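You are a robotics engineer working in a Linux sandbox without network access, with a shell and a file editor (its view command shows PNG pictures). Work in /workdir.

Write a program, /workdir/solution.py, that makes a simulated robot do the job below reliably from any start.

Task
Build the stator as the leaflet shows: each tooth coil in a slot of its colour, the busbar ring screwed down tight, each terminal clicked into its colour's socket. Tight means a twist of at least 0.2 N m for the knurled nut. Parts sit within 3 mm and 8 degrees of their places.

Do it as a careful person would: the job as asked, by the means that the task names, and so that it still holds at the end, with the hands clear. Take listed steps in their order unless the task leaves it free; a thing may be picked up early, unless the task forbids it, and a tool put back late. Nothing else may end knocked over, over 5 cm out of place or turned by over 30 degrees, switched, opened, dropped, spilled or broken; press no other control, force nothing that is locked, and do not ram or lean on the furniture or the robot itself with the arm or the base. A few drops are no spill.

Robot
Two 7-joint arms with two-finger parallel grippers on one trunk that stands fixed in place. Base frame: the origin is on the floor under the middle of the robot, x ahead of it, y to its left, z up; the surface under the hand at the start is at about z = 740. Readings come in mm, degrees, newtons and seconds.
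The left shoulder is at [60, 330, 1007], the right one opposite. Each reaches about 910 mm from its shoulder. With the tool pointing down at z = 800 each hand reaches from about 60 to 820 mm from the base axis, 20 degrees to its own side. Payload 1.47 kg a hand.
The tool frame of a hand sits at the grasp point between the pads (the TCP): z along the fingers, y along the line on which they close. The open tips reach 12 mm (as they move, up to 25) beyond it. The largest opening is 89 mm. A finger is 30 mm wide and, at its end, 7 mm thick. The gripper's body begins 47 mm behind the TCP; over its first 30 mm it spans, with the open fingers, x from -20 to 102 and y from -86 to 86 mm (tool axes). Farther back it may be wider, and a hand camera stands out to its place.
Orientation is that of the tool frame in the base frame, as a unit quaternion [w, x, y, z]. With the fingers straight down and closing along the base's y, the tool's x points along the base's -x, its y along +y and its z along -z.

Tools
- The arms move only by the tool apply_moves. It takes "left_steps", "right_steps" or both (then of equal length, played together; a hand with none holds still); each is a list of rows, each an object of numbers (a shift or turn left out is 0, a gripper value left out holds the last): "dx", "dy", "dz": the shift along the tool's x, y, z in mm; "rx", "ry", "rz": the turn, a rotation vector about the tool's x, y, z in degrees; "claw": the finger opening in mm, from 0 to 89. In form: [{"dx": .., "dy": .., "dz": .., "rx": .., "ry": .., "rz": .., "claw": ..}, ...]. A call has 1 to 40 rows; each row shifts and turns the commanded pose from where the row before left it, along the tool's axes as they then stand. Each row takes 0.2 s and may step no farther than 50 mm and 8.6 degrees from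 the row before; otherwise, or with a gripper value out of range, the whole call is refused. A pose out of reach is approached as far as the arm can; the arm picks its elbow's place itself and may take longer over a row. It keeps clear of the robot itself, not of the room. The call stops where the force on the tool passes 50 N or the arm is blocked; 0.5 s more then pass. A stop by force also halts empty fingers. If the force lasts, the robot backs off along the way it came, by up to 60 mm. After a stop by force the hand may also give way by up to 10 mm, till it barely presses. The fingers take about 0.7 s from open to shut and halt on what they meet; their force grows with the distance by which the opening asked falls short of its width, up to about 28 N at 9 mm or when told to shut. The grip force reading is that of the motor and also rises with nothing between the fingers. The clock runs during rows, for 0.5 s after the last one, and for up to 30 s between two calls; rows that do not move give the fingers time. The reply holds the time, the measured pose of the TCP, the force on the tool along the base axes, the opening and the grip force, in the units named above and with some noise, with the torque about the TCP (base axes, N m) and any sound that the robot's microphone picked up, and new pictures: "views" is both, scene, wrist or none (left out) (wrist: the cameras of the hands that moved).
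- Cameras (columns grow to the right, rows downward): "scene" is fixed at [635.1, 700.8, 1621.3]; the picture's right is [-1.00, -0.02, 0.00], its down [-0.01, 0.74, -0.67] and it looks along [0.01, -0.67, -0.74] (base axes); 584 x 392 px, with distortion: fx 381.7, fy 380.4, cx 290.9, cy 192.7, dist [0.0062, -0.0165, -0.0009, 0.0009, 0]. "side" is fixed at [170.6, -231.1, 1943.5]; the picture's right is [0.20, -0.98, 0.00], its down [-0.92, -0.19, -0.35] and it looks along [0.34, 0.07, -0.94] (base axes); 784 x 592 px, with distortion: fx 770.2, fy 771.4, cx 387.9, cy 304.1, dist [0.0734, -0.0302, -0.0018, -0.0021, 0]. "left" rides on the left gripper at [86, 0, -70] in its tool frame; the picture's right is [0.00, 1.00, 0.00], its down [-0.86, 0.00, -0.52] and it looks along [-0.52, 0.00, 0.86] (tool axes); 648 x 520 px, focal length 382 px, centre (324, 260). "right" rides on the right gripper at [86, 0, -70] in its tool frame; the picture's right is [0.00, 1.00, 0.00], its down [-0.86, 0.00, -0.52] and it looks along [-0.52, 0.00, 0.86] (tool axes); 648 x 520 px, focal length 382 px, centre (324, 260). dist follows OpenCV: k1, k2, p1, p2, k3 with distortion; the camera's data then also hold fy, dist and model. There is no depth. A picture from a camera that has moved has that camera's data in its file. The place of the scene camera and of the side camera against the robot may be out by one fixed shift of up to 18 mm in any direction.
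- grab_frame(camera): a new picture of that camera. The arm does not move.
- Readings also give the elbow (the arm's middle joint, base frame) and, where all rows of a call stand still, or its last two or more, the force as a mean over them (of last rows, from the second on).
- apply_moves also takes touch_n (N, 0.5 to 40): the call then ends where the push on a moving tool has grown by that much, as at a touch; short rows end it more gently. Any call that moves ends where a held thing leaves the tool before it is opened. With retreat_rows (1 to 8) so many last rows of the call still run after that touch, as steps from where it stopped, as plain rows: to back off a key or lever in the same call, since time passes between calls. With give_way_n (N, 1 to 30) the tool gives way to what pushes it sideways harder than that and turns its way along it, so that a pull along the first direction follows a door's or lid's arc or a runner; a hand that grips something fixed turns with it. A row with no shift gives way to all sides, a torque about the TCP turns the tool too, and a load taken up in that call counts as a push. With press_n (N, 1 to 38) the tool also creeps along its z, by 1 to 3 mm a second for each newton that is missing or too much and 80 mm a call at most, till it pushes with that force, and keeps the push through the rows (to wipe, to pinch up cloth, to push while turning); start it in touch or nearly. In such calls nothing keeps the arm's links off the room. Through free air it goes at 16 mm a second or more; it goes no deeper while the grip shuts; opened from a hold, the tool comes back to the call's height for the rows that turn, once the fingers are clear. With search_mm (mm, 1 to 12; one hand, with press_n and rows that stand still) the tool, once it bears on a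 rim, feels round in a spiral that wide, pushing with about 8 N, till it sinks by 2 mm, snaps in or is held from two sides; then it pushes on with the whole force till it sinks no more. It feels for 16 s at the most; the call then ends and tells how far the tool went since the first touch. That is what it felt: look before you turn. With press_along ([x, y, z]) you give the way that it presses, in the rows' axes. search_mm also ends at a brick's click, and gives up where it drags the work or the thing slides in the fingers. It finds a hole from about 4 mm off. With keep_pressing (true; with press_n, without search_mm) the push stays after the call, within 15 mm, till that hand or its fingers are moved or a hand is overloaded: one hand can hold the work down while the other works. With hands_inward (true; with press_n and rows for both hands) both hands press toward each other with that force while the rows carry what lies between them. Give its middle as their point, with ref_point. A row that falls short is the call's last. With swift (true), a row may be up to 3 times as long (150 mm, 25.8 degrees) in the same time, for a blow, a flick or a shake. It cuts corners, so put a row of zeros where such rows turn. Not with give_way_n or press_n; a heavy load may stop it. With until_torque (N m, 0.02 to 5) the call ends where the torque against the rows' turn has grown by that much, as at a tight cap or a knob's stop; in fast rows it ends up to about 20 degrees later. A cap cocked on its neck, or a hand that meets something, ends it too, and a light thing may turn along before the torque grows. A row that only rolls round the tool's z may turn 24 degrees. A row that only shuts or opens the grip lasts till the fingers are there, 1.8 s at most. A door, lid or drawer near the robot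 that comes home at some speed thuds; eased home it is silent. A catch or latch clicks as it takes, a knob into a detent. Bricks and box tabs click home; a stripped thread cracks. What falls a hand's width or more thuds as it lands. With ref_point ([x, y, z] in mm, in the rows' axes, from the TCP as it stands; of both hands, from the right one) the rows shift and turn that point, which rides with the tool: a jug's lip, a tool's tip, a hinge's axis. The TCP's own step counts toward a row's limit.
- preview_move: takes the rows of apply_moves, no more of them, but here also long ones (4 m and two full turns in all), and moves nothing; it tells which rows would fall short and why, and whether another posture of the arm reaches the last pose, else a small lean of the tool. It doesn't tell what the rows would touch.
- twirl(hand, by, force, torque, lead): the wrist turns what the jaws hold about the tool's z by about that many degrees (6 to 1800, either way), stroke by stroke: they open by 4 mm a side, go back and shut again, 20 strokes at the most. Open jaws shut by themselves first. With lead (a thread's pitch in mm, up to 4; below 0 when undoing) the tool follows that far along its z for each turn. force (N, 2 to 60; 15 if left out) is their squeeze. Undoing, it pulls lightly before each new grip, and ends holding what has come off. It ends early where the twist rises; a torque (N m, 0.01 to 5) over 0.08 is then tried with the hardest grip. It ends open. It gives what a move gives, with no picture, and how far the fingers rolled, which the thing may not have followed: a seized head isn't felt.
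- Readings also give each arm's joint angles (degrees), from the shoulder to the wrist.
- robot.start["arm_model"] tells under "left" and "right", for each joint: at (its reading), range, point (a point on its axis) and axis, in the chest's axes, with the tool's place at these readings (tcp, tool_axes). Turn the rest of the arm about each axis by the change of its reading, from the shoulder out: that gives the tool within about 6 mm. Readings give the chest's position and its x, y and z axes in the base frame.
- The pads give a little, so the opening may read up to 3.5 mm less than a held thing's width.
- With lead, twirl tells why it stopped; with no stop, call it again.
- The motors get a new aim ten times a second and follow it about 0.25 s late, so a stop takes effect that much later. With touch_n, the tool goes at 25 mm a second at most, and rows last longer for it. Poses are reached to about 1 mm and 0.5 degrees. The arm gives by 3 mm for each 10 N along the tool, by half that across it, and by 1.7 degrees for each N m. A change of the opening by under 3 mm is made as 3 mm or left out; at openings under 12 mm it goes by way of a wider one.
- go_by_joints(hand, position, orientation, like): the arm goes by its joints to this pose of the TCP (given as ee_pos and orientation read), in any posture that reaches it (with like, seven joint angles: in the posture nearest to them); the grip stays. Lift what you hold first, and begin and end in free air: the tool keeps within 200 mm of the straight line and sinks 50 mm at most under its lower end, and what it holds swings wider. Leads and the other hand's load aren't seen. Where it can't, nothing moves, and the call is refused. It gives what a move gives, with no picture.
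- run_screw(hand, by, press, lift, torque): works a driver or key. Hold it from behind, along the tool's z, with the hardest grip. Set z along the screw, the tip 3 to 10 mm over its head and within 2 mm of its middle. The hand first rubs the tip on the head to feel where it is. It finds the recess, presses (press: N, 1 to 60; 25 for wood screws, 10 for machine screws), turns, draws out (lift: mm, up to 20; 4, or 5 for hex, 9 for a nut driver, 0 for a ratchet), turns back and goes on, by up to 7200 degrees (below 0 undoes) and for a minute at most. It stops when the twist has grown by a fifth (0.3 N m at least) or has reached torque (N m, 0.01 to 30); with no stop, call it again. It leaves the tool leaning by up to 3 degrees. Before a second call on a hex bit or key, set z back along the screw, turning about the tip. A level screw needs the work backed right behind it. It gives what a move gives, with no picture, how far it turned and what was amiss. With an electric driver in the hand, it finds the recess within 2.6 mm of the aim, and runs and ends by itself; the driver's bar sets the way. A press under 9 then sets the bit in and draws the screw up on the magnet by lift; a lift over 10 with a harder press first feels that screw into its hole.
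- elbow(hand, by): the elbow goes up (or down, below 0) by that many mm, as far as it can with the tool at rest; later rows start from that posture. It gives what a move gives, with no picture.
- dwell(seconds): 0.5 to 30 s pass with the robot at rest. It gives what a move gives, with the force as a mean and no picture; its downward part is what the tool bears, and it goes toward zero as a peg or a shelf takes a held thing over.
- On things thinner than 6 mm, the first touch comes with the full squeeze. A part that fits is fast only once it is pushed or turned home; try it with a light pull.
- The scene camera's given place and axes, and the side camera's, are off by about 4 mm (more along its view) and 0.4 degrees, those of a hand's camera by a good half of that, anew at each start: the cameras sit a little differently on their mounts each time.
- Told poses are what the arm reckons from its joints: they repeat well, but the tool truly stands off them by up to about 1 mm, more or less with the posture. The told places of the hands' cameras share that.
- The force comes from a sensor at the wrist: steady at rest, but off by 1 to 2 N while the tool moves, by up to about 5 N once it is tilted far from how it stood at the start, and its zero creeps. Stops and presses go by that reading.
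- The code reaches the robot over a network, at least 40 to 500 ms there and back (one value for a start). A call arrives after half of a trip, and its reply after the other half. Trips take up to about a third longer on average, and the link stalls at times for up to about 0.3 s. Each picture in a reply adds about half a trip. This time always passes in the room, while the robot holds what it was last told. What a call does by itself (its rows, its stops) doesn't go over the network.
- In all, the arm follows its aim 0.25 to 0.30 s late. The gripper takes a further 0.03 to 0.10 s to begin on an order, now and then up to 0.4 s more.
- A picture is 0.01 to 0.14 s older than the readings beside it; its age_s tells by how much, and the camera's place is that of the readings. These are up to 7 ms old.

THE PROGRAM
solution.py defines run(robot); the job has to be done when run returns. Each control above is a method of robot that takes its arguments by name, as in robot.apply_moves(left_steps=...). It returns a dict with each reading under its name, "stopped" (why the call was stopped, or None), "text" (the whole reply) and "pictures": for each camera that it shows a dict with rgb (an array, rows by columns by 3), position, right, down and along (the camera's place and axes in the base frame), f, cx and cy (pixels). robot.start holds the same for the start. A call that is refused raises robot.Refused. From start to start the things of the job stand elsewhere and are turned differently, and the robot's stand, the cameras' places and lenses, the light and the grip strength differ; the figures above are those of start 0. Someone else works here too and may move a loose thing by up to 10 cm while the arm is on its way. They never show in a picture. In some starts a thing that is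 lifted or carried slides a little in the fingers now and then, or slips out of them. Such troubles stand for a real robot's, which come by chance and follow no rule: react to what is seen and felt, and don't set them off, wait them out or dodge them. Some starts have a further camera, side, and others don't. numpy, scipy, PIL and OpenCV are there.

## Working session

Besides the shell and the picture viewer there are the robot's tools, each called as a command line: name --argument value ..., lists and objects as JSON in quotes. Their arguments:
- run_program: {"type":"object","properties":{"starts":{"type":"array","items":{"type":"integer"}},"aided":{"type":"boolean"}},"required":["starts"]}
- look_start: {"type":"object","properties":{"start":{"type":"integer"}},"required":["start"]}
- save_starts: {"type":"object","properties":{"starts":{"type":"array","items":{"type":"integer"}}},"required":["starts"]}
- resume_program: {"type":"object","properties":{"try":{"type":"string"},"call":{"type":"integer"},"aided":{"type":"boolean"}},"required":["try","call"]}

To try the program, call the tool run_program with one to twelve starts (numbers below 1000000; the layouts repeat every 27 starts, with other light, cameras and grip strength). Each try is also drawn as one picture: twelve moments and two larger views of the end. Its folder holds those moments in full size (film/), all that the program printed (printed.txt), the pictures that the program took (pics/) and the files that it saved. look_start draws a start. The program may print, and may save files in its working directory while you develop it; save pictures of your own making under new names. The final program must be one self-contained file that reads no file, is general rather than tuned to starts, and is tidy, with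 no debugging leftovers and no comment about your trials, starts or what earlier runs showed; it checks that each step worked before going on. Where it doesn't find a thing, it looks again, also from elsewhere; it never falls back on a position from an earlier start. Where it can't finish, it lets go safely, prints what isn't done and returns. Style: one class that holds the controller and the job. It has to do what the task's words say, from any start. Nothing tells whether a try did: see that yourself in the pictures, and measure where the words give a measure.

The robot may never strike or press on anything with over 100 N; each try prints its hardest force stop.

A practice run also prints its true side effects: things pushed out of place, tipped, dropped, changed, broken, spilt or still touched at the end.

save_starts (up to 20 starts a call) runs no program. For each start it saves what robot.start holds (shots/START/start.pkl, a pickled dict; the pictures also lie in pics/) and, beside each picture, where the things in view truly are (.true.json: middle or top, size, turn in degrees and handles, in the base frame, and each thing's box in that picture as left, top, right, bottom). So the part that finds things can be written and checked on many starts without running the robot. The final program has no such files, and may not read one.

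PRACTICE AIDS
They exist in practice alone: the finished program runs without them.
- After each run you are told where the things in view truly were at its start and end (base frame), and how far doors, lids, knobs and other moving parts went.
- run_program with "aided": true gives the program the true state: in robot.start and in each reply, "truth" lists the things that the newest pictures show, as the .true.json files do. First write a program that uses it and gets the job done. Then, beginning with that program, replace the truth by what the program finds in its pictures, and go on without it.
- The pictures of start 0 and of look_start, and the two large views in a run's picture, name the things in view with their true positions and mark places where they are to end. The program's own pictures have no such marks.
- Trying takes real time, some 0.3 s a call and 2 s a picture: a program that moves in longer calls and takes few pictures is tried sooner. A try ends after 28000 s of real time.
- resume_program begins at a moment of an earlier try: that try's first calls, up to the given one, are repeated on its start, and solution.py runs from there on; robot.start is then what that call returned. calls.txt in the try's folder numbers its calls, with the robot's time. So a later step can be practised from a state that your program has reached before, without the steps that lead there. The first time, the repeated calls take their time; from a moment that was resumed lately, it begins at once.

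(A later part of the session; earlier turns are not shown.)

```bash
cd /workdir; cat src/40_find.py src/50_plan.py
```

```text
    # ------------------------------------------------------------------ finding things

    def snap(self, hand):
        self.hold_still(hand, {"dz": 0.0}, views="wrist")
        return self.view_from(hand, self.reply)

    def aimed(self, hand, point, yaw, pitch, distance):
        """The tool pose that has a point in the middle of the hand's picture, this far off."""
        arm, pose = self.arms[hand], tool((0, 0, 0), yaw, pitch)
        centre = apply(pose @ np.linalg.inv(arm.unmount) @ arm.lens, (0, 0, distance))
        return shift(*(point - centre)) @ pose

    def look_from(self, hand, pose):
        self.work_with(hand)
        self.travel(hand, pose)
        if self.opening(hand) < WIDE_OPEN - 5:
            self.set_claw(hand, WIDE_OPEN)
        return self.snap(hand)

    def viewpoints(self, hand, point, distance, slants):
        """Those poses that the arm can take for a look at a point, from pairs of yaw and pitch."""
        outward = heading(point - self.arms[hand].shoulder)
        poses = np.array([self.aimed(hand, point, outward + yaw, pitch, distance) for yaw, pitch in slants])
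        room = self.clearance(poses, self.hand_balls(WIDE_OPEN), self.furniture, self.table + CLEAR_HEIGHT)
        return poses[np.isfinite(self.inverse(hand, poses)[1]) & (room > 0)]

    def look_at(self, point, distance=330.0, attempt=0):
        """A view of a point by the nearer hand; each attempt gives another one."""
        slants = [(0, 10), (70, 10), (-70, 10), (0, 31), (50, 31), (-50, 31), (0, 50), (130, 0), (-130, 0)]
        for hand in sorted(HANDS, key=lambda hand: np.linalg.norm(point - self.arms[hand].shoulder)):
            poses = self.viewpoints(hand, point, distance, slants)
            if len(poses):
                return self.look_from(hand, poses[attempt % len(poses)])
        raise RuntimeError("neither camera gets a view of the spot")

    def survey(self, attempt=0):
        """Views of the whole bench from high up; each attempt takes them from other places."""
        ahead, aside = ((0, 0), (-45, 90), (45, -90))[attempt % 3]
        views = []
        for hand in HANDS:
            side = self.arms[hand].side
            for x, y, pitch in ((700, 450, 31), (410, 450, 20), (410, 150, 20), (700, 150, 31)):
                point = np.array([x + ahead, side * (y + aside), self.table])
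                views.append(self.look_from(hand, self.aimed(hand, point, 0, pitch, 470)))
        return views

    def find_housing(self, views):
        """Sets the housing's pose and its slots' colours from the nine dots on its rim."""
        dots = [dot for view in views for dot in self.spots(view, self.table + RIM_TOP, 11.0)]
        points = np.array([dot.point for dot in dots]).reshape(-1, 3)
        chord, best = np.linalg.norm(DOTS[1] - DOTS[0]), (0, None, None)
        for first, second in itertools.permutations(points, 2):
            if abs(np.linalg.norm(second - first) - chord) < 5:
                yaw = heading(second - first) - heading(DOTS[1] - DOTS[0])
                pose = shift(*first) @ turn(z=yaw) @ shift(*-DOTS[0]) @ turn(z=-40 * round(yaw / 40))
                near = np.linalg.norm(apply(pose, DOTS)[:, None] - points, axis=2) < 10
                if near.any(1).all() and near.sum() > best[0]:
                    best = near.sum(), pose, near
        if best[0]:
            self.housing = best[1]
            self.slot_colours = [max(COLOURS, key=lambda colour: sum(
                dot.colour == colour for dot in itertools.compress(dots, row))) for row in best[2]]
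        return sorted(self.slot_colours) == sorted(COLOURS * 3)

    def find_furniture(self, views):
        """Sets the outlines of the two pale things: the terminal holder and the leaning leaflet."""
        holder, paper = [], []
        for view in views:
            level = view.rgb.mean(2)
            warmth = (view.rgb[..., 0] - view.rgb[..., 2]) / (level + 1)
            pale = (level > 1.08 * np.median(level[view.clear])) & (warmth > 0.035) & (warmth < 0.3)
            pale = cv2.morphologyEx(pale.astype(np.uint8), cv2.MORPH_OPEN, np.ones((5, 5)))
            for contour in cv2.findContours(pale, cv2.RETR_EXTERNAL, cv2.CHAIN_APPROX_NONE)[0]:
                top = self.unproject(view, contour[:, 0], self.table + 15)[:, :2]
                centre, size, yaw = cv2.minAreaRect(top.astype(np.float32))
                ahead, aside = centre - self.housing[:2, 3]
                if np.allclose(sorted(size), (44, 130), atol=7) and np.hypot(ahead, aside) > 160:
                    holder = [self.block(shift(*centre) @ turn(z=yaw), size[0] / 2, size[1] / 2, 6, self.table + 17)]
                elif min(size) > 90 and ahead > 150 and abs(aside) < 400:
                    paper.extend(self.unproject(view, contour[:, 0], self.table)[:, :2])
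        self.furniture = holder + (self.leaflet_outline(np.array(paper)) if paper else [])
        return bool(paper)

    def leaflet_outline(self, points):
        """Steps that cover the leaflet, whose foot is the straight near edge of these points."""
        def foot(yaw):
            local = points @ turn(z=yaw)[:2, :2]
            return local[local[:, 0] < np.percentile(local[:, 0], 0.5) + 9]

        yaw = max(np.arange(-25, 25, 0.5), key=lambda yaw: len(foot(yaw)) - 20 * foot(yaw)[:, 0].std())
        edge = foot(yaw)
        frame = turn(z=yaw) @ shift(np.percentile(edge[:, 0], 20), (edge[:, 1].min() + edge[:, 1].max()) / 2)
        backs = np.r_[0:15:3, 15:50:7, 50:141:18]
        return [self.block(frame @ shift(100 + back / 2), 100 - back / 2, np.ptp(edge[:, 1]) / 2, 2,
                           self.table + 1.8 * farther) for back, farther in zip(backs, backs[1:])]

    def dot_sightings(self, view, housing, within):
        """Pairs of a rim dot's number and the spot in the picture that shows it."""
        spots = self.spots(view, housing[2, 3] + RIM_TOP, 11.0)
        return [(index, spot) for index, point in enumerate(apply(housing, DOTS)) for spot in spots
                if spot.colour == self.slot_colours[index] and np.linalg.norm(spot.point - point) < within]

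    def calibrate(self, hand):
        """Fits the camera's mounting, and the housing's pose as this arm reckons it, to the rim's dots."""
        arm = self.arms[hand]
        poses = self.viewpoints(hand, apply(self.housing, (0, 0, RIM_TOP)), 245,
                                [(-150, -12), (-80, 12), (0, 35), (0, 0), (80, 12), (150, -12),
                                 (50, 35), (-50, 35), (0, 55)])
        views = [self.look_from(hand, pose) for pose in poses[:6]]
        sightings = [(view, index, spot.pixel) for view in views
                     for index, spot in self.dot_sightings(view, self.housing, 14)]
        if len(sightings) < 18:
            raise RuntimeError(f"the {hand} camera sees too little of the housing's dots")

        def unpack(values):
            return (arm.lens @ shift(*values[:3]) @ turn(*values[3:6]),
                    self.housing @ shift(*values[6:9]) @ turn(z=values[9]))

        def misses(values):
            lens, housing = unpack(values)
            return np.concatenate([self.project(view, apply(housing, DOTS[index]), view.told @ lens) - pixel
                                   for view, index, pixel in sightings] + [values[:3] / 8, values[3:6]])

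        arm.lens, arm.housing = unpack(least_squares(misses, np.zeros(10), loss="soft_l1", f_scale=0.5).x)
        self.housing, self.table = arm.housing, arm.housing[2, 3]

    def note(self, views, near=None, within=np.inf):
        """Brings the list of loose parts up to date with these views, or with a patch of them."""
        def telling(part, view):
            ray = self.middle(part) - view.pose[:3, 3]
            return part.score + 0.3 * min(np.hypot(*ray[:2]) / -ray[2], 0.5) - np.linalg.norm(ray) / 1500

        def expected(part):
            return ((near is None or np.linalg.norm((self.middle(part) - near)[:2]) < within - 15)
                    and any(self.in_sight(view, self.corners(part)).all() for view in views))

        found = [(telling(part, view), part) for view in views for part in self.find_parts(view, near, within)]
        found.sort(key=lambda entry: (entry[1].kind != "ring", -entry[0]))
        kept = []
        for part in [part for _, part in found] + [part for part in self.parts if not expected(part)]:
            if not any(other.kind == part.kind == "ring" or self.gaps(self.outline(other), self.middle(part))[0].min() < 4
                       for other in kept):
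                kept.append(part)
        self.parts = kept

    def missing(self):
        """The sorts of part that are still needed, and of which too few have been seen."""
        needed = Counter(sort_of(place) for place in self.places if not place.filled)
        return needed - Counter(map(sort_of, self.parts))

    def search(self, spot, attempt):
        """Looks for missing parts: round a spot from several sides, then over the whole bench."""
        for side in range(3):
            if self.missing():
                self.note([self.look_at(spot, attempt=3 * attempt + side)])
        if self.missing():
            self.note(self.survey(attempt))

    def get_bearings(self):
        """Finds the housing, the furniture and the loose parts, and calibrates both cameras."""
        for hand in HANDS:
            self.park(hand)
        views = []
        for attempt in range(3):
            views += self.survey(attempt)
            if self.find_housing(views) and self.find_furniture(views):
                break
        if sorted(self.slot_colours) != sorted(COLOURS * 3):
            raise RuntimeError("the housing is not to be seen")
        for hand in HANDS[::-1]:
            self.calibrate(hand)
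        for view in views:
            view.pose = view.told @ self.arms[view.hand].lens
        self.find_furniture(views)
        self.note(views)

    # ------------------------------------------------------------------ choosing grips

    def pinches(self, part):
        """Where the pads can close on a part: the point between them, the line that they close
        along, the width there, and the pitches of the hand at which the part can then be fitted."""
        upright, gentle = abs(part.pose[2, 2]) > 0.9, (0, 12, -12, 24, -24)
        if part.kind == "coil" and part.pose[2, 2] > 0.9:
            return [((0, 0, 0), 0, 24.3, gentle), ((3, 0, 0), 90, 26, ())]
        if part.kind == "coil":
            spans = {way: self.corners(Record(kind="coil", pose=turn(z=-way)))[:, 0]
                     for way in ((0, 90) if upright else [heading(part.pose[2]) + 90])}
            return [(apply(turn(z=way), ((span.min() + span.max()) / 2, 0, 33)), way, np.ptp(span), ())
                    for way, span in spans.items()]
        if part.kind == "ring":
            return [((0, 60.2, 0), 90, 50.8, gentle[:3])] + [
                (apply(turn(z=way), (46.4, 0, 0)), way, 23, ()) for way in range(214, 330, 28)]
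        if part.kind == "nut":
            return [((0, 0, 7), way, 25.6, gentle[:3] if upright else ()) for way in range(0, 180, 18)]
        return [((0, 0, 2.7), 90, 14.8, () if upright else (55, -55)), ((0, 0, 12), 90, 14.8, ()),
                ((0, 0, TERMINAL_LENGTH / 2), None, TERMINAL_LENGTH, ())]

    def pad_pose(self, point, yaw, pitch, bite, opening):
        """The tool pose whose lowest pad corner is level with a point, and whose pads are centred
        over that point where they are bite higher."""
        slope = np.radians(max(abs(pitch), 1e-3))
        centre = (min(30 * np.cos(slope), bite / np.tan(slope)) - bite * np.tan(slope)) / 2
        side = 1 if pitch >= 0 else -1
        corner = apply(shift(*point) @ turn(z=yaw), (-side * centre, 0, 0))
        return tool(corner, yaw, pitch) @ shift(15 * side, 0, -self.fingertip(opening))

    def grips(self, part):
        """The ways to take a part from where it lies, each with the tool's pose in the part's frame."""
        tall = part.kind == "coil" and abs(part.pose[2, 2]) > 0.9
        height, bite = (50.5, 11.5) if tall else (1.6, 10.5 if part.kind == "ring" else 6.3)
        found = []
        for point, way, width, fitting in self.pinches(part):
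            closing = part.pose[:3, :3] @ ((0, 0, 1) if way is None else turn(z=way)[:3, 0])
            if abs(closing[2]) > 0.1:
                continue
            x, y, _ = apply(part.pose, point)
            pitches = fitting if 55 in fitting else (0, 12, -12, 24, -24, 36, -36, 46)
            for yaw, pitch in itertools.product(heading(closing) + np.array([90, -90]), pitches):
                pose = self.pad_pose((x, y, part.level + height), yaw, pitch, bite, width)
                if 55 in fitting and (pitch < 0 or pose[:3, 2] @ part.pose[:3, 2] < 0):
                    continue
                found.append(Record(pose=np.linalg.inv(part.pose) @ pose, width=width, opening=width + 13,
                                    fits=pitch in fitting,
                                    cost=abs(pitch) / 16 * (55 not in fitting) + 0.5 * (not fitting)))
        return found

    def rough_grips(self, part):
        """Grips from any side and with any bit of the pads, to get a part out of a tight spot."""
        found, rolls = [], part.kind != "coil" and not self.is_round(part.kind, part.pose)
        for way in heading(part.pose[:3, 2 * rolls]) + np.arange(0, 180 * (part.kind != "ring"), 15):
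            corners = apply(turn(z=-way), self.corners(part))
            (x, y, z), (width, length, tall) = (corners.min(0) + corners.max(0)) / 2, np.ptp(corners, axis=0)
            point = apply(turn(z=way), (x, y, z if rolls else z + tall / 2 - 4))
            for yaw, pitch in itertools.product((way + 90, way - 90), (0, 10, -10, 22, -22, 35, -35, 48, -48, 60)):
                level = tool(point, yaw, pitch) @ shift(z=-self.fingertip(width))
                for aside, bite in itertools.product((0, 0.6, -0.6, 1, -1), (2, 6, 14)):
                    pose = level @ shift(aside * max(12, length / 2 - 1), 0, bite)
                    lowest = pose[2, 3] + self.fingertip(width) * pose[2, 2] - 15 * abs(pose[2, 0])
                    if width < 72 and lowest > part.level + 1:
                        found.append(Record(pose=np.linalg.inv(part.pose) @ pose, width=width, opening=width + 7,
                                            fits=False, cost=2 * abs(aside) + abs(pitch) / 30 + width / 10 + 4 / bite))
        return found

    def judge(self, hand, poses, lifts, grip, rows, margin=0.0):
        """The cost of working at each tool pose, coming down onto it from lifts higher."""
        highs = poses.copy()
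        highs[:, 2, 3] += lifts
        joints, cost = self.inverse(hand, highs)
        left = np.flatnonzero(np.isfinite(cost))
        if len(left):
            balls = self.hand_balls(grip.width, grip.opening)
            room = self.clearance(poses[left], balls, rows, -np.inf)
            free = (room > margin) & (self.clearance(poses[left], balls, [], self.table) > 0)
            cost[left] += (self.inverse(hand, poses[left], joints[left])[1]
                           + np.where(free, np.maximum(0, 1 - room / 10), np.inf))
        return cost

    def ways_to_take(self, part, grips, rows=None):
        """Those grips with which a hand can take a part, as (cost, hand, grip), cheapest first.
        A grip that has failed costs more, and after two failures it is left out."""
        rows, ways = rows or self.obstacles(without=part), []
        for hand, width in itertools.product(HANDS, {grip.width for grip in grips}):
            alike = [grip for grip in grips if grip.width == width]
            poses = np.array([part.pose @ grip.pose for grip in alike])
            for grip, pose, cost in zip(alike, poses, self.judge(hand, poses, CLEAR_HEIGHT, alike[0], rows)):
                failed = sum(np.linalg.norm((pose - other)[:3, 3]) < 8 and angle_between(pose, other) < 7
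                             for other in self.failures)
                if np.isfinite(cost) and failed < 2:
                    ways.append((cost + grip.cost + failed, hand, grip))
        return sorted(ways, key=lambda way: way[0])

    def letting_go(self, kind, seat, grip):
        """The tool pose at which a part is let go. A coil slides down the last of its slot alone,
        as the fingers have to stay over its neighbours."""
        pose = seat @ grip.pose
        if kind == "coil":
            lowest = apply(pose, self.finger_points(grip.width))[:, 2].min()
            return shift(z=seat[2, 3] + COIL_HEIGHT + 2 - lowest) @ pose
        return shift(z=THREAD_START - RING_TOP) @ pose if kind == "nut" else pose

    def lift_over(self, kind, poses, grip):
        """How much higher than these poses a hand with a part in it is at the clear height."""
        points = apply(np.linalg.inv(grip.pose), self.corners(Record(kind=kind, pose=np.eye(4))))
        balls = np.vstack([self.hand_balls(grip.width), np.c_[points, np.zeros(len(points))]])
        depth = RING_HEIGHT if kind == "ring" else 0
        return depth - self.clearance(poses, balls, [], self.table + CLEAR_HEIGHT)

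    def best_seat(self, hand, grip, places):
        """The cheapest way for a hand with this grip to fill one of these places: cost, place, spin."""
        kind = places[0].kind
        options = [(place, spin) for place in places
                   for spin in (range(0, 360, 15) if kind in ("nut", "terminal") else [0])]
        seats = [self.housing @ place.pose @ turn(z=spin) for place, spin in options]
        poses = np.array([self.letting_go(kind, seat, grip) for seat in seats])
        lifts = self.lift_over(kind, poses, grip)
        costs = self.judge(hand, poses, lifts, Record(width=grip.width, opening=grip.width + 8), self.obstacles())
        return (costs.min(), *options[costs.argmin()])

    def direct_plan(self, part, places):
        """A plan to fit a part with the grip that takes it from where it lies, or None."""
        best = None
        grips = [grip for grip in self.grips(part) if grip.fits and part.score > SURE_MATCH]
        for cost, hand, grip in self.ways_to_take(part, grips):
            if best is None or cost < best.cost - 0.5:
                more, place, spin = self.best_seat(hand, grip, places)
                if np.isfinite(more) and (best is None or cost + more < best.cost):
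                    best = Record(action=self.fit_part, cost=cost + more, part=part, hand=hand, grip=grip,
                                  place=place, spin=spin)
        return best

    def free_spots(self, part):
        """Other points of the bench with room for this part, those on its way to the housing first."""
        spots = np.array([(x, y, self.table) for x in range(390, 760, 45) for y in range(-500, 501, 50)])
        room = self.gaps(self.obstacles(without=part), spots)[0].min(1) - SHAPES[part.kind].reach
        detour = sum(np.linalg.norm(spots - end, axis=1) for end in (self.middle(part), self.housing[:3, 3]))
        order = np.argsort(detour + 4 * np.maximum(0, 45 - room))
        return spots[order][(room > 15)[order] & (np.abs(spots[order, 1] - self.housing[1, 3]) < 500)]

    def setting_down(self, kind, rests, grip):
        """The tool poses that set a part down in these rests; higher where a finger is in the way."""
        poses = rests @ grip.pose
        sunk = -self.clearance(poses, self.hand_balls(grip.width, grip.opening), [], self.table + 1)
        poses[:, 2, 3] += np.clip(sunk, 0, 0 if kind == "coil" else 10)
        return poses

    def moving_plan(self, part, ways, rest, sequels):
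        """A plan to take a part in one of these ways and to set it down in this rest, at a spot and
        turn from which one of the sequels can take it again; or None."""
        ways = [way for hand in HANDS for way in [way for way in ways if way[1] == hand][:6]]
        rest = shift(*-apply(rest, SHAPES[part.kind].middle)[:2]) @ rest
        rows, spots = self.obstacles(without=part, finished=True), self.free_spots(part)
        for first in range(0, len(spots) if sequels and ways else 0, 12):
            rests = np.array([shift(*spot) @ turn(z=yaw) @ rest for spot in spots[first:first + 12]
                              for yaw in range(0, 360, 30)])
            onward = np.min([cost + self.judge(hand, rests @ grip.pose, CLEAR_HEIGHT, grip, rows, 3.0)
                             for cost, hand, grip in sequels], 0)
            costs = onward + [cost + self.judge(hand, self.setting_down(part.kind, rests, grip), CLEAR_HEIGHT, grip, rows)
                              for cost, hand, grip in ways]
            if np.isfinite(costs.min()):
                way, index = np.unravel_index(costs.argmin(), costs.shape)
                return Record(action=self.move_part, cost=costs.min(), part=part, hand=ways[way][1],
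                              grip=ways[way][2], rest=rests[index])
        return None

    @staticmethod
    def next_rests(part):
        """The rests in which to set a part down next. A coil on its head is laid on a side first."""
        rests = SHAPES[part.kind].rests
        return rests[1:3] if part.kind == "coil" and part.pose[2, 2] < -0.9 else rests[:1]

    def grips_for(self, part, rests):
        """Those grips on a part with which it can be set down in one of these rests, the best first."""
        return sorted((grip for grip in self.grips(part) if any((rest @ grip.pose)[2, 2] < -0.55 for rest in rests)),
                      key=lambda grip: grip.cost)

    def onward_ways(self, part):
        return [(0, hand, grip) for hand in HANDS for grip in self.grips_for(part, self.next_rests(part))[:2]]

    def staging_plan(self, part, places):
        """A plan to set a part down so that a new grip can fit it, or at least stand it up; or None."""
        for rest in self.next_rests(part):
            model = Record(kind=part.kind, pose=shift(z=self.table) @ rest, level=self.table)
            fitting = [grip for grip in self.grips(model) if grip.fits][:10]
            sequels = [(grip.cost + self.best_seat(hand, grip, places)[0], hand, grip)
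                       for hand in HANDS for grip in fitting] or self.onward_ways(model)
            sequels = sorted((way for way in sequels if np.isfinite(way[0])), key=lambda way: way[0])[:6]
            plan = self.moving_plan(part, self.ways_to_take(part, self.grips_for(part, [rest])), rest, sequels)
            if plan:
                return plan
        return None

    def clearing_plan(self, part):
        """A plan to move a part as it lies to a roomy spot, or None."""
        ways = self.ways_to_take(part, self.grips(part) + self.rough_grips(part))
        return self.moving_plan(part, ways, shift(z=-part.level) @ part.pose, self.onward_ways(part))

    def hemmed_in(self):
        """The nuts and terminals that no proper grip would reach beside the finished stator."""
        rows = self.furniture + self.fixture(finished=True)
        return [part for part in self.parts if part.kind in ("nut", "terminal")
                and not self.ways_to_take(part, self.grips(part), rows)]

    def plans(self, places):
        """Plans, or None, that bring a loose part to one of these places or nearer to that; the best first."""
        if places[0].kind == "ring":
            yield from map(self.clearing_plan, self.hemmed_in())
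        wanted = [part for part in self.parts if sort_of(part) == sort_of(places[0])]
        for planner in (self.direct_plan, self.staging_plan):
            yield from sorted(filter(None, (planner(part, places) for part in wanted)), key=lambda plan: plan.cost)
        neighbours = [other for part in wanted for other in self.parts if sort_of(other) != sort_of(part)
                      and self.gaps(self.outline(other), self.corners(part))[0].min() < 35]
        yield from map(self.clearing_plan, wanted + neighbours)

    def plan(self, places):
        return next(filter(None, self.plans(places)), None)
```

```bash
cd /workdir; cat src/60_job.py; cat dev/tail.py dev/mk.sh
```

```text
    # ------------------------------------------------------------------ taking and setting down

    def approach(self, hand, part, goal):
        """Brings the open hand over a part for a close look, and returns its height over the goal.
        The camera gets a steep view, and of the ring one that takes in the socket discs."""
        aside = apply(part.pose, (0, SOCKET_OFFSET, 0)) - goal[:3, 3] if part.kind == "ring" else (0, 0)
        steep = shift(*aside[:2]) @ goal @ turn(y=-min(0, pitch_of(goal) + 12))
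        least = 110 if part.kind == "ring" else 50 if self.middle(part)[2] > self.table + 25 else 66
        pose = steep if self.reaches(hand, shift(z=least) @ steep, shift(z=CLEAR_HEIGHT) @ steep) else goal
        hover = next((height for height in range(least, int(CLEAR_HEIGHT), 15) if self.clearance(
            shift(z=height) @ np.array([pose, goal]), self.hand_balls(WIDE_OPEN), self.obstacles(), self.table
        ).min() > 12), CLEAR_HEIGHT)
        self.work_with(hand)
        self.travel(hand, shift(z=CLEAR_HEIGHT) @ pose)
        self.line(hand, shift(z=hover) @ pose, claw=WIDE_OPEN)
        return hover

    def lie_of(self, coil):
        """A level frame under a lying coil: what the grip goes by, whichever side is up."""
        x, y, *_ = self.outline(coil)[0]
        return shift(x, y, coil.level) @ turn(z=heading(coil.pose[:3, 2]))

    def look_again(self, hand, part):
        """The part as the hand's camera now shows it, provided that it still lies as it did."""
        self.parts = [other for other in self.parts if other is not part]
        self.note([self.snap(hand)], self.middle(part), 130)
        for seen in self.parts:
            if sort_of(seen) == sort_of(part) and np.linalg.norm(self.middle(seen) - self.middle(part)) < 15:
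                if self.is_round(part.kind, part.pose) and self.is_round(part.kind, seen.pose):
                    seen.pose[:3, :3] = part.pose[:3, :3]
                if part.kind == "coil" and max(abs(seen.pose[2, 2]), abs(part.pose[2, 2])) < 0.5:
                    seen.pose = self.lie_of(seen) @ np.linalg.inv(self.lie_of(part)) @ part.pose
                if angle_between(seen.pose, part.pose) < 20:
                    return seen
        raise RuntimeError(f"the {part.kind} does not lie as it was last seen")

    def come_down(self, plan):
        """Lowers the fingers to the plan's part after a close look at it. Returns the part as then
        seen, and by how much the fingers stopped short."""
        hand, grip = plan.hand, plan.grip
        self.failures.append(plan.part.pose @ grip.pose)
        hover = self.approach(hand, plan.part, plan.part.pose @ grip.pose)
        part = self.look_again(hand, plan.part)
        goal = part.pose @ grip.pose
        if np.isinf(self.judge(hand, goal[None], hover, grip, self.obstacles(without=part), -1.0)[0]):
            raise RuntimeError(f"the chosen grip does not reach the {part.kind}")
        if plan.action == self.fit_part and part.score < SURE_MATCH:
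            raise RuntimeError(f"the {part.kind} is not seen clearly enough to be fitted")
        self.parts = [other for other in self.parts if other is not part]
        over = self.corners(part)[:, 2].max() + 12 - apply(goal, self.finger_points(grip.opening))[:, 2].min()
        self.line(hand, shift(z=hover) @ goal, claw=grip.opening)
        self.line(hand, shift(z=min(hover, over)) @ goal)
        return part, self.lower(hand, goal)

    def pick(self, plan):
        """Takes the plan's part, and feels that it comes free."""
        hand, grip, arm = plan.hand, plan.grip, self.arms[plan.hand]
        part, short = self.come_down(plan)
        if short > (3 if plan.action == self.fit_part else 5):
            raise RuntimeError(f"a finger met something on its way down to the {part.kind}")
        if self.reply["stopped"]:
            self.rise(hand, 1.0)
        self.set_claw(hand, 0)
        width = self.opening(hand)
        if width > 5 and (plan.action != self.fit_part or abs(width - grip.width) < 2.5):
            arm.load = Record(kind=part.kind, colour=part.colour, width=width, source=part.pose,
                              grip=np.linalg.inv(part.pose) @ arm.aim)
        if not (arm.load and self.rise(hand, 12, touch=10)):
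            self.let_go(hand, grip.opening - width)
            raise RuntimeError(f"the fingers did not get a proper hold of the {part.kind}")

    def held(self, hand):
        load = self.arms[hand].load
        return Record(pose=load.grip, width=load.width, opening=load.width + 13)

    def let_go(self, hand, by=8.0):
        self.arms[hand].load = None
        self.set_claw(hand, self.opening(hand) + by)

    def set_down(self, hand, rest, anyway=False):
        """Lowers the held part till it bears on the bench, and lets go of it there."""
        load = self.arms[hand].load
        goal = self.setting_down(load.kind, rest[None], self.held(hand))[0]
        self.carry(hand, goal)
        self.lower(hand, shift(z=15) @ goal, step=5.0)
        short = self.measured(hand)[2, 3] - goal[2, 3] if self.reply["stopped"] else self.lower(hand, goal, step=2.5)
        if short > 12 and not anyway:
            raise RuntimeError(f"something is in the way where the {load.kind} was to be set down")
        self.let_go(hand, 13)
        self.rise_clear(hand)

    def move_part(self, plan):
        self.pick(plan)
        self.set_down(plan.hand, plan.rest)
        self.parts.append(Record(kind=plan.part.kind, colour=plan.part.colour, pose=plan.rest,
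                                 level=self.table, score=1.0))

    def put_back(self):
        """Sets down whatever a hand still holds where it came from, and lifts the hands clear."""
        for hand, arm in self.arms.items():
            if arm.load:
                self.set_down(hand, arm.load.source, anyway=True)
            self.rise_clear(hand)

    # ------------------------------------------------------------------ fitting

    def droop(self, hand):
        """By how much the held part has swung about the line of the pads."""
        view, load = self.snap(hand), self.arms[hand].load
        pivot = shift(*apply(np.linalg.inv(load.grip), (0, 0, 4)))
        poses = {angle: view.tool @ pivot @ turn(y=-angle) @ np.linalg.inv(load.grip @ pivot)
                 for angle in range(-20, 91, 5)}
        corners = np.vstack([self.corners(Record(kind=load.kind, pose=pose)) for pose in poses.values()])
        window = self.window(view, load, self.project(view, corners), 2)
        return max(poses, key=lambda angle: self.match(window, load.kind, poses[angle]))

    def carry_over(self, plan):
        """Brings the held part over its place; returns the tool pose at which it is to be let go."""
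        hand, kind, grip = plan.hand, plan.place.kind, self.held(plan.hand)
        goal = self.letting_go(kind, self.arms[hand].housing @ plan.place.pose @ turn(z=plan.spin), grip)
        self.carry(hand, shift(z=40 * (kind == "terminal")) @ goal)
        if abs(self.opening(hand) - grip.width) > 3 or kind == "terminal" and self.droop(hand) > 15:
            raise RuntimeError(f"the {kind} has shifted in the fingers")
        return goal

    def sink(self, hand, goal, hover, slack, offsets, touch=4.0):
        """Lowers the held part till it is within slack of a goal. Where it sticks higher up, these
        offsets (x, y and a turn about the housing's axis) are tried one after the other."""
        centre = shift(*self.housing[:3, 3])
        for x, y, *yaw in offsets:
            aim = shift(x, y) @ centre @ turn(z=sum(yaw)) @ np.linalg.inv(centre) @ goal
            self.line(hand, shift(z=hover) @ aim)
            short = self.lower(hand, aim, touch, step=3.0)
            if short < slack:
                return
            hover = short + 3
            self.rise(hand, 3)
        raise RuntimeError(f"the {self.arms[hand].load.kind} does not go into its place")

    def insert_coil(self, hand, goal):
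        self.sink(hand, goal, COIL_HEIGHT, 20, spiral(1.6))
        self.let_go(hand)
        self.rise(hand, 22)

    def insert_ring(self, hand, goal):
        offsets = [(*point, yaw) for yaw in (0, 1, -1) for point in spiral(1.4)]
        self.sink(hand, goal, STUD_TOP - POST_TOP + 12, 12, offsets)
        self.let_go(hand, 12)
        self.rise(hand, 25)

    def insert_nut(self, hand, goal):
        self.sink(hand, goal, STUD_TOP - THREAD_START + 10, 6.5, spiral(1.8), touch=6.0)
        self.let_go(hand)

    def insert_terminal(self, hand, goal):
        self.sounds = self.sounds.replace("snap", "")
        self.sink(hand, shift(z=2.5) @ goal, TERMINAL_LENGTH - TERMINAL_BODY + 7, 3, spiral(1.4))
        self.lower(hand, shift(z=-25) @ self.arms[hand].aim, touch=CLICK_FORCE, step=2.0)
        if "snap" not in self.sounds:
            raise RuntimeError("the terminal does not click")
        self.let_go(hand)
        self.rise(hand, 35)

    def feel(self, hand, place, point, force):
        """Presses the shut fingertips on a point of a place; returns how much too high that is."""
        arm = self.arms[hand]
        pitch = pitch_of(arm.aim)
        goal = self.pad_pose(apply(arm.housing @ place.pose, point), heading(arm.aim[:3, 0]),
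                             pitch * (abs(pitch) > 2), 1.0, 0)
        self.line(hand, shift(z=max(10, arm.aim[2, 3] - goal[2, 3])) @ goal, claw=0)
        depth = 4 + force
        return self.lower(hand, shift(z=-depth) @ goal, touch=force, step=2.5) - depth

    def press_home(self, hand, place, point):
        """Checks by touch that a part is down in its place, with a firm push if it is not yet."""
        height = self.feel(hand, place, point, 6)
        if height > 1.5:
            height = self.feel(hand, place, point, 20)
        if abs(height) > 2:
            raise RuntimeError(f"the {place.kind} is not down in its place")

    def stand_over(self, place, height):
        """Brings the better placed hand upright over a place. Returns it, and the tool pose that has
        the fingertips this much over the place."""
        options = []
        for hand, arm in self.arms.items():
            point = apply(arm.housing @ place.pose, (0, 0, 0)) + (0, 0, height + self.fingertip(25.6))
            pose = tool(point, heading(point - arm.shoulder))
            cost = self.inverse(hand, np.array([pose, shift(z=35) @ pose]))[1].max()
            options.append((cost + np.linalg.norm(point - arm.shoulder) / 1000 + 0.3 * arm.parked, hand, pose))
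        _, hand, pose = min(options, key=lambda option: option[0])
        self.work_with(hand)
        self.travel(hand, shift(z=35) @ pose)
        return hand, pose

    def twirl_tight(self, hand, pose):
        """Turns the nut between the fingers, and tells whether it got tight."""
        for _ in range(5):
            self.take_reply(hand, self.robot.twirl(hand=hand, by=1080, force=15, torque=NUT_TORQUE, lead=THREAD_PITCH))
            self.arms[hand].aim = self.measured(hand)
            if "rose to the torque" in self.reply["text"]:
                return True
            self.line(hand, tool(pose[:3, 3], heading(self.measured(hand)[:3, 0])))
        return False

    def tighten(self, place):
        """Runs a nut down its stud till it is tight, and feels that it then sits on the ring."""
        for _ in range(3):
            hand, pose = self.stand_over(place, 5)
            self.set_claw(hand, 38)
            tight = self.lower(hand, pose) < 2 and self.twirl_tight(hand, pose)
            self.rise(hand, 25)
            height = self.feel(hand, place, 13.5 * self.arms[hand].aim[:3, 1] + (0, 0, NUT_HEIGHT), 4)
            if tight and abs(height) < 1.5:
                return
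            if height < -3:
                break
        raise RuntimeError("the nut is not tight on the ring")

    def click_home(self, place):
        """Presses a terminal that stands in its socket till it is home."""
        hand, _ = self.stand_over(place, 0)
        if abs(self.feel(hand, place, (0, 0, 0), CLICK_FORCE)) > 1.3:
            raise RuntimeError(f"the {place.colour} terminal is not in its socket")

    def fit_part(self, plan):
        """Takes a part, puts it into its place and makes sure of it there."""
        hand, place = plan.hand, plan.place
        self.pick(plan)
        goal, dropped = self.carry_over(plan), False
        try:
            {"coil": self.insert_coil, "ring": self.insert_ring, "nut": self.insert_nut,
             "terminal": self.insert_terminal}[place.kind](hand, goal)
        except RuntimeError:
            if self.arms[hand].load:
                raise
            dropped = True      # right over its place, so it may have fallen into it
            self.rise_clear(hand)
        if place.kind == "nut":
            self.tighten(place)
        elif place.kind != "terminal":
            self.press_home(hand, place, (0, 0, COIL_HEIGHT) if place.kind == "coil" else (0, 48, RING_HEIGHT))
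        elif dropped:
            self.click_home(place)
        place.filled, self.failures = True, []

    def check_terminals(self):
        """Presses the fitted terminals home again if one was heard to come loose."""
        if "pop" in self.sounds:
            for place in self.places:
                if place.kind == "terminal" and place.filled:
                    place.filled = False
                    self.click_home(place)
                    place.filled = True
            self.sounds = ""

    # ------------------------------------------------------------------ the job

    def list_places(self):
        def place(kind, colour, pose):
            return Record(kind=kind, colour=colour, pose=pose, filled=False)

        self.places = [place("coil", colour, turn(z=40 * index) @ shift(SLOT_RADIUS, 0, BORE_FLOOR))
                       for colour in COLOURS for index in range(9) if self.slot_colours[index] == colour]
        self.places += [place("ring", None, RING_SEAT)]
        self.places += [place("nut", None, shift(*stud, RING_TOP)) for stud in STUDS]
        self.places += [place("terminal", COLOURS[index], RING_SEAT @ shift(
            (index - 1) * SOCKET_SPACING, SOCKET_OFFSET, RING_HEIGHT + TERMINAL_BODY) @ turn(x=180))
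            for index in (2, 1, 0)]

    def open_places(self):
        return [place for place in self.places if not place.filled]

    def advance(self, attempt):
        """Fits the next part of the leaflet, or does what brings that nearer."""
        todo = self.open_places()
        plan = self.plan([place for place in todo if sort_of(place) == sort_of(todo[0])])
        if plan:
            plan.action(plan)
        else:
            self.failures = []
            self.note(self.survey(attempt))

    def assemble(self):
        """Works through the places. After a trouble the hand is emptied and lost parts are looked for."""
        attempt, fewest, spot = 0, len(self.places), None
        while attempt < 16:
            try:
                if spot is not None:
                    self.put_back()
                    self.search(spot, attempt)
                    spot = None
                if self.open_places():
                    self.advance(attempt)
                self.check_terminals()
            except self.troubles as trouble:
                print("Trouble:", trouble)
                busy = min(HANDS, key=lambda hand: self.arms[hand].parked)
                spot = np.r_[self.measured(busy)[:2, 3], self.table]
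            left = len(self.open_places())
            if left == 0 and spot is None:
                return
            attempt, fewest = (0, left) if left < fewest else (attempt + 1, fewest)

    def withdraw(self):
        for _ in range(3):
            try:
                self.put_back()
                for hand in HANDS:
                    self.park(hand)
                return
            except self.troubles as trouble:
                print("Trouble:", trouble)

    def build(self):
        for _ in range(3):
            try:
                self.get_bearings()
            except self.troubles as trouble:
                print("Trouble:", trouble)
                continue
            self.list_places()
            self.assemble()
            break
        self.withdraw()
        undone = [" ".join(filter(None, sort_of(place)[::-1])) for place in self.open_places()]
        print("Not done: the whole job." if not self.places else
              f"Not done: {', '.join(undone)}." if undone else "The stator is built.")


def run(robot):
    StatorBuilder(robot).build()


import sys, pickle, traceback, time
Refused=KeyError
class Spy:
    def __init__(s, robot):
        s.r=robot; s.start=robot.start; s.Refused=robot.Refused; s.n=0; s.log=open('log.txt','w',buffering=1); s.b=None
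        s.rec=open('rec.pkl','wb'); pickle.dump(('start',{},robot.start),s.rec)
    def state(s,b,hand,a):
        with open('state.pkl','ab') as f: pickle.dump(dict(n=s.n,hand=hand,a=a,d={k:v for k,v in b.__dict__.items() if k not in('robot','reply','troubles')}),f)
    def __getattr__(s,name):
        f=getattr(s.r,name)
        def call(**kw):
            st=[fr.name for fr in traceback.extract_stack()[:-1] if fr.filename==__file__ or 'solution' in fr.filename]
            st='>'.join(x for x in st if x not in('run','build','play','call','<listcomp>','<module>','assemble','advance','hold_still','fit_part','come_down'))
            try: r=f(**kw)
            except s.Refused as e:
                s.log.write(f'REFUSED {name} {st} {e}\n'); pickle.dump((name,kw,('refused',str(e))),s.rec); raise
            s.n+=1
            h=kw.get('hand') or ('left' if 'left_steps' in kw else 'right')
            rows=kw.get(h+'_steps',[])
            ex=[l for l in r['text'].split('\n') if not l.startswith(('time','left_','right_','chest','stopped: None')) and len(l)<600]
            s.log.write(f"{s.n} t={r['time']:.0f} {h[0].upper()} {st} n={len(rows)} p={r[h+'_ee_pos']} F={r[h+'_force']} w={r[h+'_grip_width']} {'STOP '+r['stopped'].split(':')[-1][:34] if r['stopped'] else ''} {' | '.join(x for x in ex if 'heard' in x or name=='twirl' or 'search' in x)[:300]}\n")
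            pickle.dump((name,kw,r),s.rec); s.rec.flush()
            return r
        return call
class Dev(StatorBuilder):
    def true_off(s,part):
        T=[t for t in s.reply.get('truth',[]) if part.kind in t['name'] and (part.colour or '') in t['name'] and 'holder' not in t['name']]
        if not T: return None
        c=apply(part.pose,{'coil':(2.9,0,31),'ring':(5,13.4,6),'nut':(0,0,7),'terminal':(0,0,16.75)}[part.kind])
        t=min(T,key=lambda t:np.linalg.norm(c-t['centre']))
        return (t['centre']-c).round(1).tolist(),'yaw',None if part.kind in('nut','terminal') else round((t['yaw']-heading(part.pose[:3,0])+180)%360-180,1),'tilt',t['tilt']
    def inhand(s,hand,tag):
        L=s.arms[hand].load
        dbg(tag,L.kind,L.colour,s.true_off(Record(kind=L.kind,colour=L.colour,pose=s.measured(hand)@np.linalg.inv(L.grip))))
    def droop(s,hand):
        d=super().droop(hand);s.inhand(hand,f'DROOP {d}');s.robot.state(s,hand,());return d
    def look_again(s,hand,part):
        s.robot.state(s,hand,(part,));return super().look_again(hand,part)
    def plan(s,places):
        t0=time.process_time();p=super().plan(places)
        dbg('PLAN',sort_of(places[0]),p and (sort_of(p.part),s.middle(p.part).round().tolist(),p.hand,round(pitch_of(p.part.pose@p.grip.pose)),float(round(p.cost,1)),'s',round(p.part.score,2),'fit' if hasattr(p,'place') else ('to',p.rest[:2,3].round().tolist())),'missing',dict(s.missing()),'n',len(s.parts),'cpu',round(time.process_time()-t0,1))
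        return p
    def feel(s,*a):
        h=super().feel(*a);dbg('FEEL',a[1].kind,round(h,1));return h
def run(robot):
    spy=Spy(robot)
    import builtins;troubles=[]
    def pr(*a,**k): spy.log.write('PRINT '+' '.join(map(str,a))+'\n'); a[0]=='Trouble:' or builtins.print(*a,**k); troubles.append(a[-1]) if a[0]=='Trouble:' else None
    globals()['print']=pr; globals()['dbg']=lambda *a: spy.log.write('DBG '+' '.join(map(str,a))+'\n')
    if 'RESUME' in globals(): b=Dev.__new__(Dev);b.robot=spy;b.reply=robot.start;b.troubles=(RuntimeError,robot.Refused)
    else: b=Dev(spy)
    spy.b=b; t0=time.process_time()
    try:
        if 'RESUME' in globals():
            f=open(f'/workdir/runs/{RESUME[0]}/state.pkl','rb')
            while (st:=pickle.load(f))['n']!=RESUME[1]: pass
            b.__dict__.update(st['d']);b.failures=[]
            for a in b.arms.values(): a.parked=False
            if 'before' in globals(): before(b)
            b.assemble();b.withdraw();print('open',len(b.open_places()))
        else: b.build()
    except Exception as e:
        spy.log.write(traceback.format_exc()); builtins.print('EXC',repr(e)[:200])
    builtins.print('calls',spy.n,'t',round(b.reply['time']),'cpu',round(time.process_time()-t0),'troubles',len(troubles))
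#!/bin/sh
cd /workdir
if [ "$1" = final ]; then cat src/*.py > solution.py; else cat src/*.py dev/tail.py > solution.py; fi
if [ "$1" = resume ]; then echo "RESUME=('$2',$3)" >> solution.py; [ -n "$4" ] && cat "$4" >> solution.py; fi
if [ "$1" = with ]; then cat "$2" >> solution.py; fi
python3 -m py_compile solution.py && wc -l solution.py
```

```bash
cd /workdir; cp -r src src_v3; dev/mk.sh; cat dev/sum.py dev/drops.py dev/pl.sh dev/ed.py | head -90
```

```text
1562 solution.py
import sys,glob,re
for pat in sys.argv[1:]:
  for d in sorted(glob.glob(f'/workdir/runs/{pat}*')):
    L=open(d+'/log.txt').read().split('\n');o=[];last='';feel={};dr=[];tries={}
    for l in L:
        if l[:1].isdigit():
            last=l
            if 'heard' in l and 'snap' not in l: o.append(f"{l.split()[0]}:{l.split('heard: ')[1][:6]}")
            m=re.search(r'insert_(\w+)>sink>rise',l)
            if m: tries[m[1]]=tries.get(m[1],0)+1
        elif l.startswith('PRINT Trouble'):
            w=last.split();o.append(f"{w[0]}:{l[15:].replace('the ','')[:34]}"+(f"@{w[3].split('>')[0]}" if 'slipped' in l else ''))
        elif l.startswith('DBG FEEL'): feel.setdefault(l.split()[2][0],[]).append(float(l.split()[3]))
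        elif l.startswith('DBG DROOP'): dr.append(l.split()[2]+('/'+l.split()[-1][:-1] if 'tilt' in l else ''))
        elif l.startswith(('REFUSED','Traceback')): o.append(l[:60])
    print(d.split('/')[-1],'OK' if 'PRINT The stator is built.' in L else 'FAIL','; '.join(o),'| feel',{k:(min(v),max(v)) for k,v in feel.items()},'droop',' '.join(dr),'retries',tries)
import sys,glob,re
for pat in sys.argv[1:]:
  for d in sorted(glob.glob(f'/workdir/runs/{pat}*')):
    L=open(d+'/log.txt').read().split('\n')
    for i,l in enumerate(L):
        if 'slipped' in l and l.startswith('PRINT'):
            C=[x for x in L[:i] if x[:1].isdigit()];j=max(k for k,x in enumerate(C) if 'pick>set_claw' in x)
            P=lambda x:[round(float(v)) for v in re.search(r'p=\[(.*?)\]',x)[1].split(',')];T=lambda x:int(re.search(r't=(\d+)',x)[1])
            print(d.split('/')[-1],l.split()[3],C[-1].split()[0],C[-1].split()[3][-24:],'grip',P(C[j]),'prev',P(C[-2]),T(C[-2])-T(C[j]),'stop',P(C[-1]),T(C[-1])-T(C[j]),'STOP' in C[-1])
#!/bin/sh
grep "DBG PLAN\|Trouble" /workdir/runs/$1/log.txt | sed "s/np.float64//g;s/DBG PLAN //;s/[()',]//g;s/\.0\b//g" | uniq -c | sed -n "$2" | cut -c1-150
def sub(p,a,b):
    p='/workdir/src/'+p if not p.startswith('/') else p
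    s=open(p).read();assert s.count(a)==1,(p,s.count(a),a);open(p,'w').write(s.replace(a,b))
def cut(p,a,b,new):
    """replace from the start of a up to (not including) b; b None = to the end"""
    p='/workdir/src/'+p
    s=open(p).read();i=s.index(a);j=len(s) if b is None else s.index(b,i+1);open(p,'w').write(s[:i]+new+s[j:])
```

run_program --starts '[9,10,11,14]' --aided true

```text
start 9: the program ran to its end; ended at 1069 s after 428 calls; force stops 0; side effects: none; picture: runs/021_start9/film.png
truly, at the start (base frame, mm): red tooth coil middle [455.0, 234.0, 771.0], turned 49.0 degrees; yellow tooth coil middle [697.0, -163.0, 771.0], turned -160.0 degrees; blue tooth coil middle [583.0, 270.0, 771.0], turned -64.0 degrees; red tooth coil middle [708.0, 50.0, 771.0], turned 128.0 degrees; yellow tooth coil middle [516.0, 347.0, 771.0], turned -172.0 degrees; blue tooth coil middle [799.0, 496.0, 771.0], turned -171.0 degrees; red tooth coil middle [494.0, -113.0, 771.0], turned 56.0 degrees; yellow tooth coil middle [797.0, 386.0, 771.0], turned 21.0 degrees; blue tooth coil middle [590.0, -150.0, 771.0], turned 72.0 degrees; busbar ring middle [633.0, -405.0, 746.0], turned 72.0 degrees; knurled nut middle [549.0, 438.0, 747.0], turned -64.0 degrees; knurled nut middle [597.0, 570.0, 747.0], turned 177.0 degrees; red terminal middle [623.0, 423.0, 747.0], turned -144.0 degrees; yellow terminal middle [713.0, 445.0, 747.0], turned -91.0 degrees; blue terminal middle [577.0, 326.0, 747.0], turned 158.0 degrees
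truly, at the end (base frame, mm): red tooth coil middle [627.0, 50.0, 785.0], turned 0.0 degrees; yellow tooth coil middle [588.0, 5.0, 785.0], turned -80.0 degrees; blue tooth coil middle [588.0, 96.0, 785.0], turned 80.0 degrees; red tooth coil middle [557.0, 10.0, 785.0], turned -120.0 degrees; yellow tooth coil middle [616.0, 80.0, 785.0], turned 41.0 degrees; blue tooth coil middle [615.0, 21.0, 785.0], turned -40.0 degrees; red tooth coil middle [557.0, 90.0, 785.0], turned 121.0 degrees; yellow tooth coil middle [536.0, 66.0, 785.0], turned 160.0 degrees; blue tooth coil middle [537.0, 34.0, 785.0], turned -160.0 degrees; busbar ring middle [593.0, 45.0, 822.0], turned -90.0 degrees; knurled nut middle [580.0, 140.0, 835.0], turned -130.0 degrees; knurled nut middle [580.0, -50.0, 835.0], turned 95.0 degrees; red terminal middle [652.0, 82.0, 835.0], turned 110.0 degrees; yellow terminal middle [652.0, 50.0, 835.0], turned 94.0 degrees; blue terminal middle [652.0, 18.0, 835.0], turned -105.0 degrees
The stator is built.
calls 428 t 1069 cpu 21 troubles 1

start 10: the program ran to its end; ended at 1270 s after 425 calls; force stops 0; side effects: none; picture: runs/021_start10/film.png
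truly, at the start (base frame, mm): red tooth coil middle [777.0, 153.0, 771.0], turned -120.0 degrees; yellow tooth coil middle [578.0, -356.0, 771.0], turned 158.0 degrees; blue tooth coil middle [462.0, 86.0, 771.0], turned -132.0 degrees; red tooth coil middle [440.0, -238.0, 771.0], turned -113.0 degrees; yellow tooth coil middle [739.0, -88.0, 771.0], turned -108.0 degrees; blue tooth coil middle [752.0, 52.0, 771.0], turned 175.0 degrees; red tooth coil middle [511.0, 299.0, 771.0], turned -152.0 degrees; yellow tooth coil middle [579.0, 330.0, 771.0], turned -108.0 degrees; blue tooth coil middle [427.0, -376.0, 771.0], turned 41.0 degrees; busbar ring middle [648.0, -544.0, 746.0], turned 40.0 degrees; knurled nut middle [790.0, 219.0, 747.0], turned 68.0 degrees; knurled nut middle [579.0, 104.0, 747.0], turned -126.0 degrees; red terminal middle [645.0, 138.0, 747.0], turned 33.0 degrees; yellow terminal middle [663.0, -270.0, 747.0], turned -101.0 degrees; blue terminal middle [596.0, 48.0, 747.0], turned 162.0 degrees
truly, at the end (base frame, mm): red tooth coil middle [627.0, -100.0, 785.0], turned 0.0 degrees; yellow tooth coil middle [588.0, -145.0, 785.0], turned -81.0 degrees; blue tooth coil middle [615.0, -130.0, 785.0], turned -38.0 degrees; red tooth coil middle [557.0, -140.0, 785.0], turned -120.0 degrees; yellow tooth coil middle [615.0, -70.0, 785.0], turned 40.0 degrees; blue tooth coil middle [537.0, -116.0, 785.0], turned -161.0 degrees; red tooth coil middle [557.0, -60.0, 785.0], turned 119.0 degrees; yellow tooth coil middle [536.0, -84.0, 785.0], turned 160.0 degrees; blue tooth coil middle [588.0, -54.0, 785.0], turned 80.0 degrees; busbar ring middle [594.0, -104.0, 822.0], turned -90.0 degrees; knurled nut middle [580.0, -200.0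, 835.0], turned -3.0 degrees; knurled nut middle [580.0, -10.0, 835.0], turned -148.0 degrees; red terminal middle [653.0, -67.0, 835.0], turned 89.0 degrees; yellow terminal middle [653.0, -99.0, 835.0], turned 109.0 degrees; blue terminal middle [653.0, -131.0, 835.0], turned -110.0 degrees
The stator is built.
calls 425 t 1270 cpu 19 troubles 0

start 11: the program ran to its end; ended at 1112 s after 445 calls; force stops 0; side effects: none; picture: runs/021_start11/film.png
truly, at the start (base frame, mm): red tooth coil middle [637.0, 168.0, 771.0], turned 63.0 degrees; yellow tooth coil middle [545.0, -198.0, 771.0], turned -129.0 degrees; blue tooth coil middle [644.0, 317.0, 771.0], turned 118.0 degrees; red tooth coil middle [789.0, -303.0, 771.0], turned -141.0 degrees; yellow tooth coil middle [569.0, 203.0, 771.0], turned -146.0 degrees; blue tooth coil middle [772.0, 327.0, 771.0], turned -88.0 degrees; red tooth coil middle [469.0, 251.0, 771.0], turned 56.0 degrees; yellow tooth coil middle [778.0, 230.0, 771.0], turned 150.0 degrees; blue tooth coil middle [436.0, -152.0, 771.0], turned 92.0 degrees; busbar ring middle [608.0, -416.0, 746.0], turned -70.0 degrees; knurled nut middle [650.0, 233.0, 747.0], turned 55.0 degrees; knurled nut middle [664.0, 376.0, 747.0], turned 7.0 degrees; red terminal middle [537.0, 272.0, 747.0], turned 11.0 degrees; yellow terminal middle [630.0, 482.0, 747.0], turned 90.0 degrees; blue terminal middle [721.0, 127.0, 747.0], turned -159.0 degrees; terminal holder middle [715.0, 260.0, 747.0], turned -90.0 degrees
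truly, at the end (base frame, mm): red tooth coil middle [626.0, 0.0, 785.0], turned 0.0 degrees; yellow tooth coil middle [588.0, -45.0, 785.0], turned -81.0 degrees; blue tooth coil middle [588.0, 46.0, 785.0], turned 80.0 degrees; red tooth coil middle [557.0, -40.0, 785.0], turned -120.0 degrees; yellow tooth coil middle [536.0, 16.0, 785.0], turned 160.0 degrees; blue tooth coil middle [616.0, -30.0, 785.0], turned -40.0 degrees; red tooth coil middle [557.0, 40.0, 785.0], turned 120.0 degrees; yellow tooth coil middle [615.0, 30.0, 785.0], turned 39.0 degrees; blue tooth coil middle [537.0, -15.0, 785.0], turned -160.0 degrees; busbar ring middle [594.0, -4.0, 822.0], turned -90.0 degrees; knurled nut middle [580.0, -100.0, 835.0], turned 18.0 degrees; knurled nut middle [580.0, 90.0, 835.0], turned -46.0 degrees; red terminal middle [653.0, 33.0, 835.0], turned 130.0 degrees; yellow terminal middle [653.0, 1.0, 835.0], turned 85.0 degrees; blue terminal middle [653.0, -31.0, 835.0], turned -57.0 degrees
The stator is built.
calls 445 t 1112 cpu 15 troubles 1

start 14: the program ran to its end; ended at 1643 s after 595 calls; force stops 0; side effects: none; picture: runs/021_start14/film.png
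truly, at the start (base frame, mm): red tooth coil middle [706.0, -36.0, 771.0], turned 155.0 degrees; yellow tooth coil middle [715.0, -184.0, 771.0], turned -87.0 degrees; blue tooth coil middle [584.0, 388.0, 771.0], turned -60.0 degrees; red tooth coil middle [407.0, -351.0, 771.0], turned -69.0 degrees; yellow tooth coil middle [491.0, 180.0, 771.0], turned 53.0 degrees; blue tooth coil middle [549.0, 212.0, 771.0], turned 176.0 degrees; red tooth coil middle [771.0, 41.0, 771.0], turned -133.0 degrees; yellow tooth coil middle [719.0, 296.0, 771.0], turned 144.0 degrees; blue tooth coil middle [545.0, -435.0, 771.0], turned 13.0 degrees; busbar ring middle [709.0, -361.0, 746.0], turned -79.0 degrees; knurled nut middle [850.0, 163.0, 747.0], turned 66.0 degrees; knurled nut middle [622.0, 164.0, 747.0], turned -165.0 degrees; red terminal middle [656.0, 236.0, 747.0], turned -107.0 degrees; yellow terminal middle [546.0, 80.0, 747.0], turned 105.0 degrees; blue terminal middle [420.0, 301.0, 747.0], turned -142.0 degrees
truly, at the end (base frame, mm): red tooth coil middle [556.0, -60.0, 785.0], turned 118.0 degrees; yellow tooth coil middle [588.0, -146.0, 785.0], turned -78.0 degrees; blue tooth coil middle [537.0, -116.0, 785.0], turned -160.0 degrees; red tooth coil middle [557.0, -140.0, 785.0], turned -120.0 degrees; yellow tooth coil middle [537.0, -84.0, 785.0], turned 159.0 degrees; blue tooth coil middle [616.0, -130.0, 785.0], turned -40.0 degrees; red tooth coil middle [627.0, -100.0, 785.0], turned 0.0 degrees; yellow tooth coil middle [616.0, -70.0, 785.0], turned 40.0 degrees; blue tooth coil middle [588.0, -54.0, 785.0], turned 81.0 degrees; busbar ring middle [594.0, -105.0, 822.0], turned -90.0 degrees; knurled nut middle [580.0, -200.0, 835.0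], turned -42.0 degrees; knurled nut middle [580.0, -10.0, 835.0], turned 154.0 degrees; red terminal middle [656.0, 236.0, 747.0], turned -107.0 degrees; yellow terminal middle [546.0, 80.0, 747.0], turned 105.0 degrees; blue terminal middle [420.0, 301.0, 747.0], turned -142.0 degrees
Not done: nut, blue terminal, yellow terminal, red terminal.
calls 595 t 1643 cpu 38 troubles 2
```

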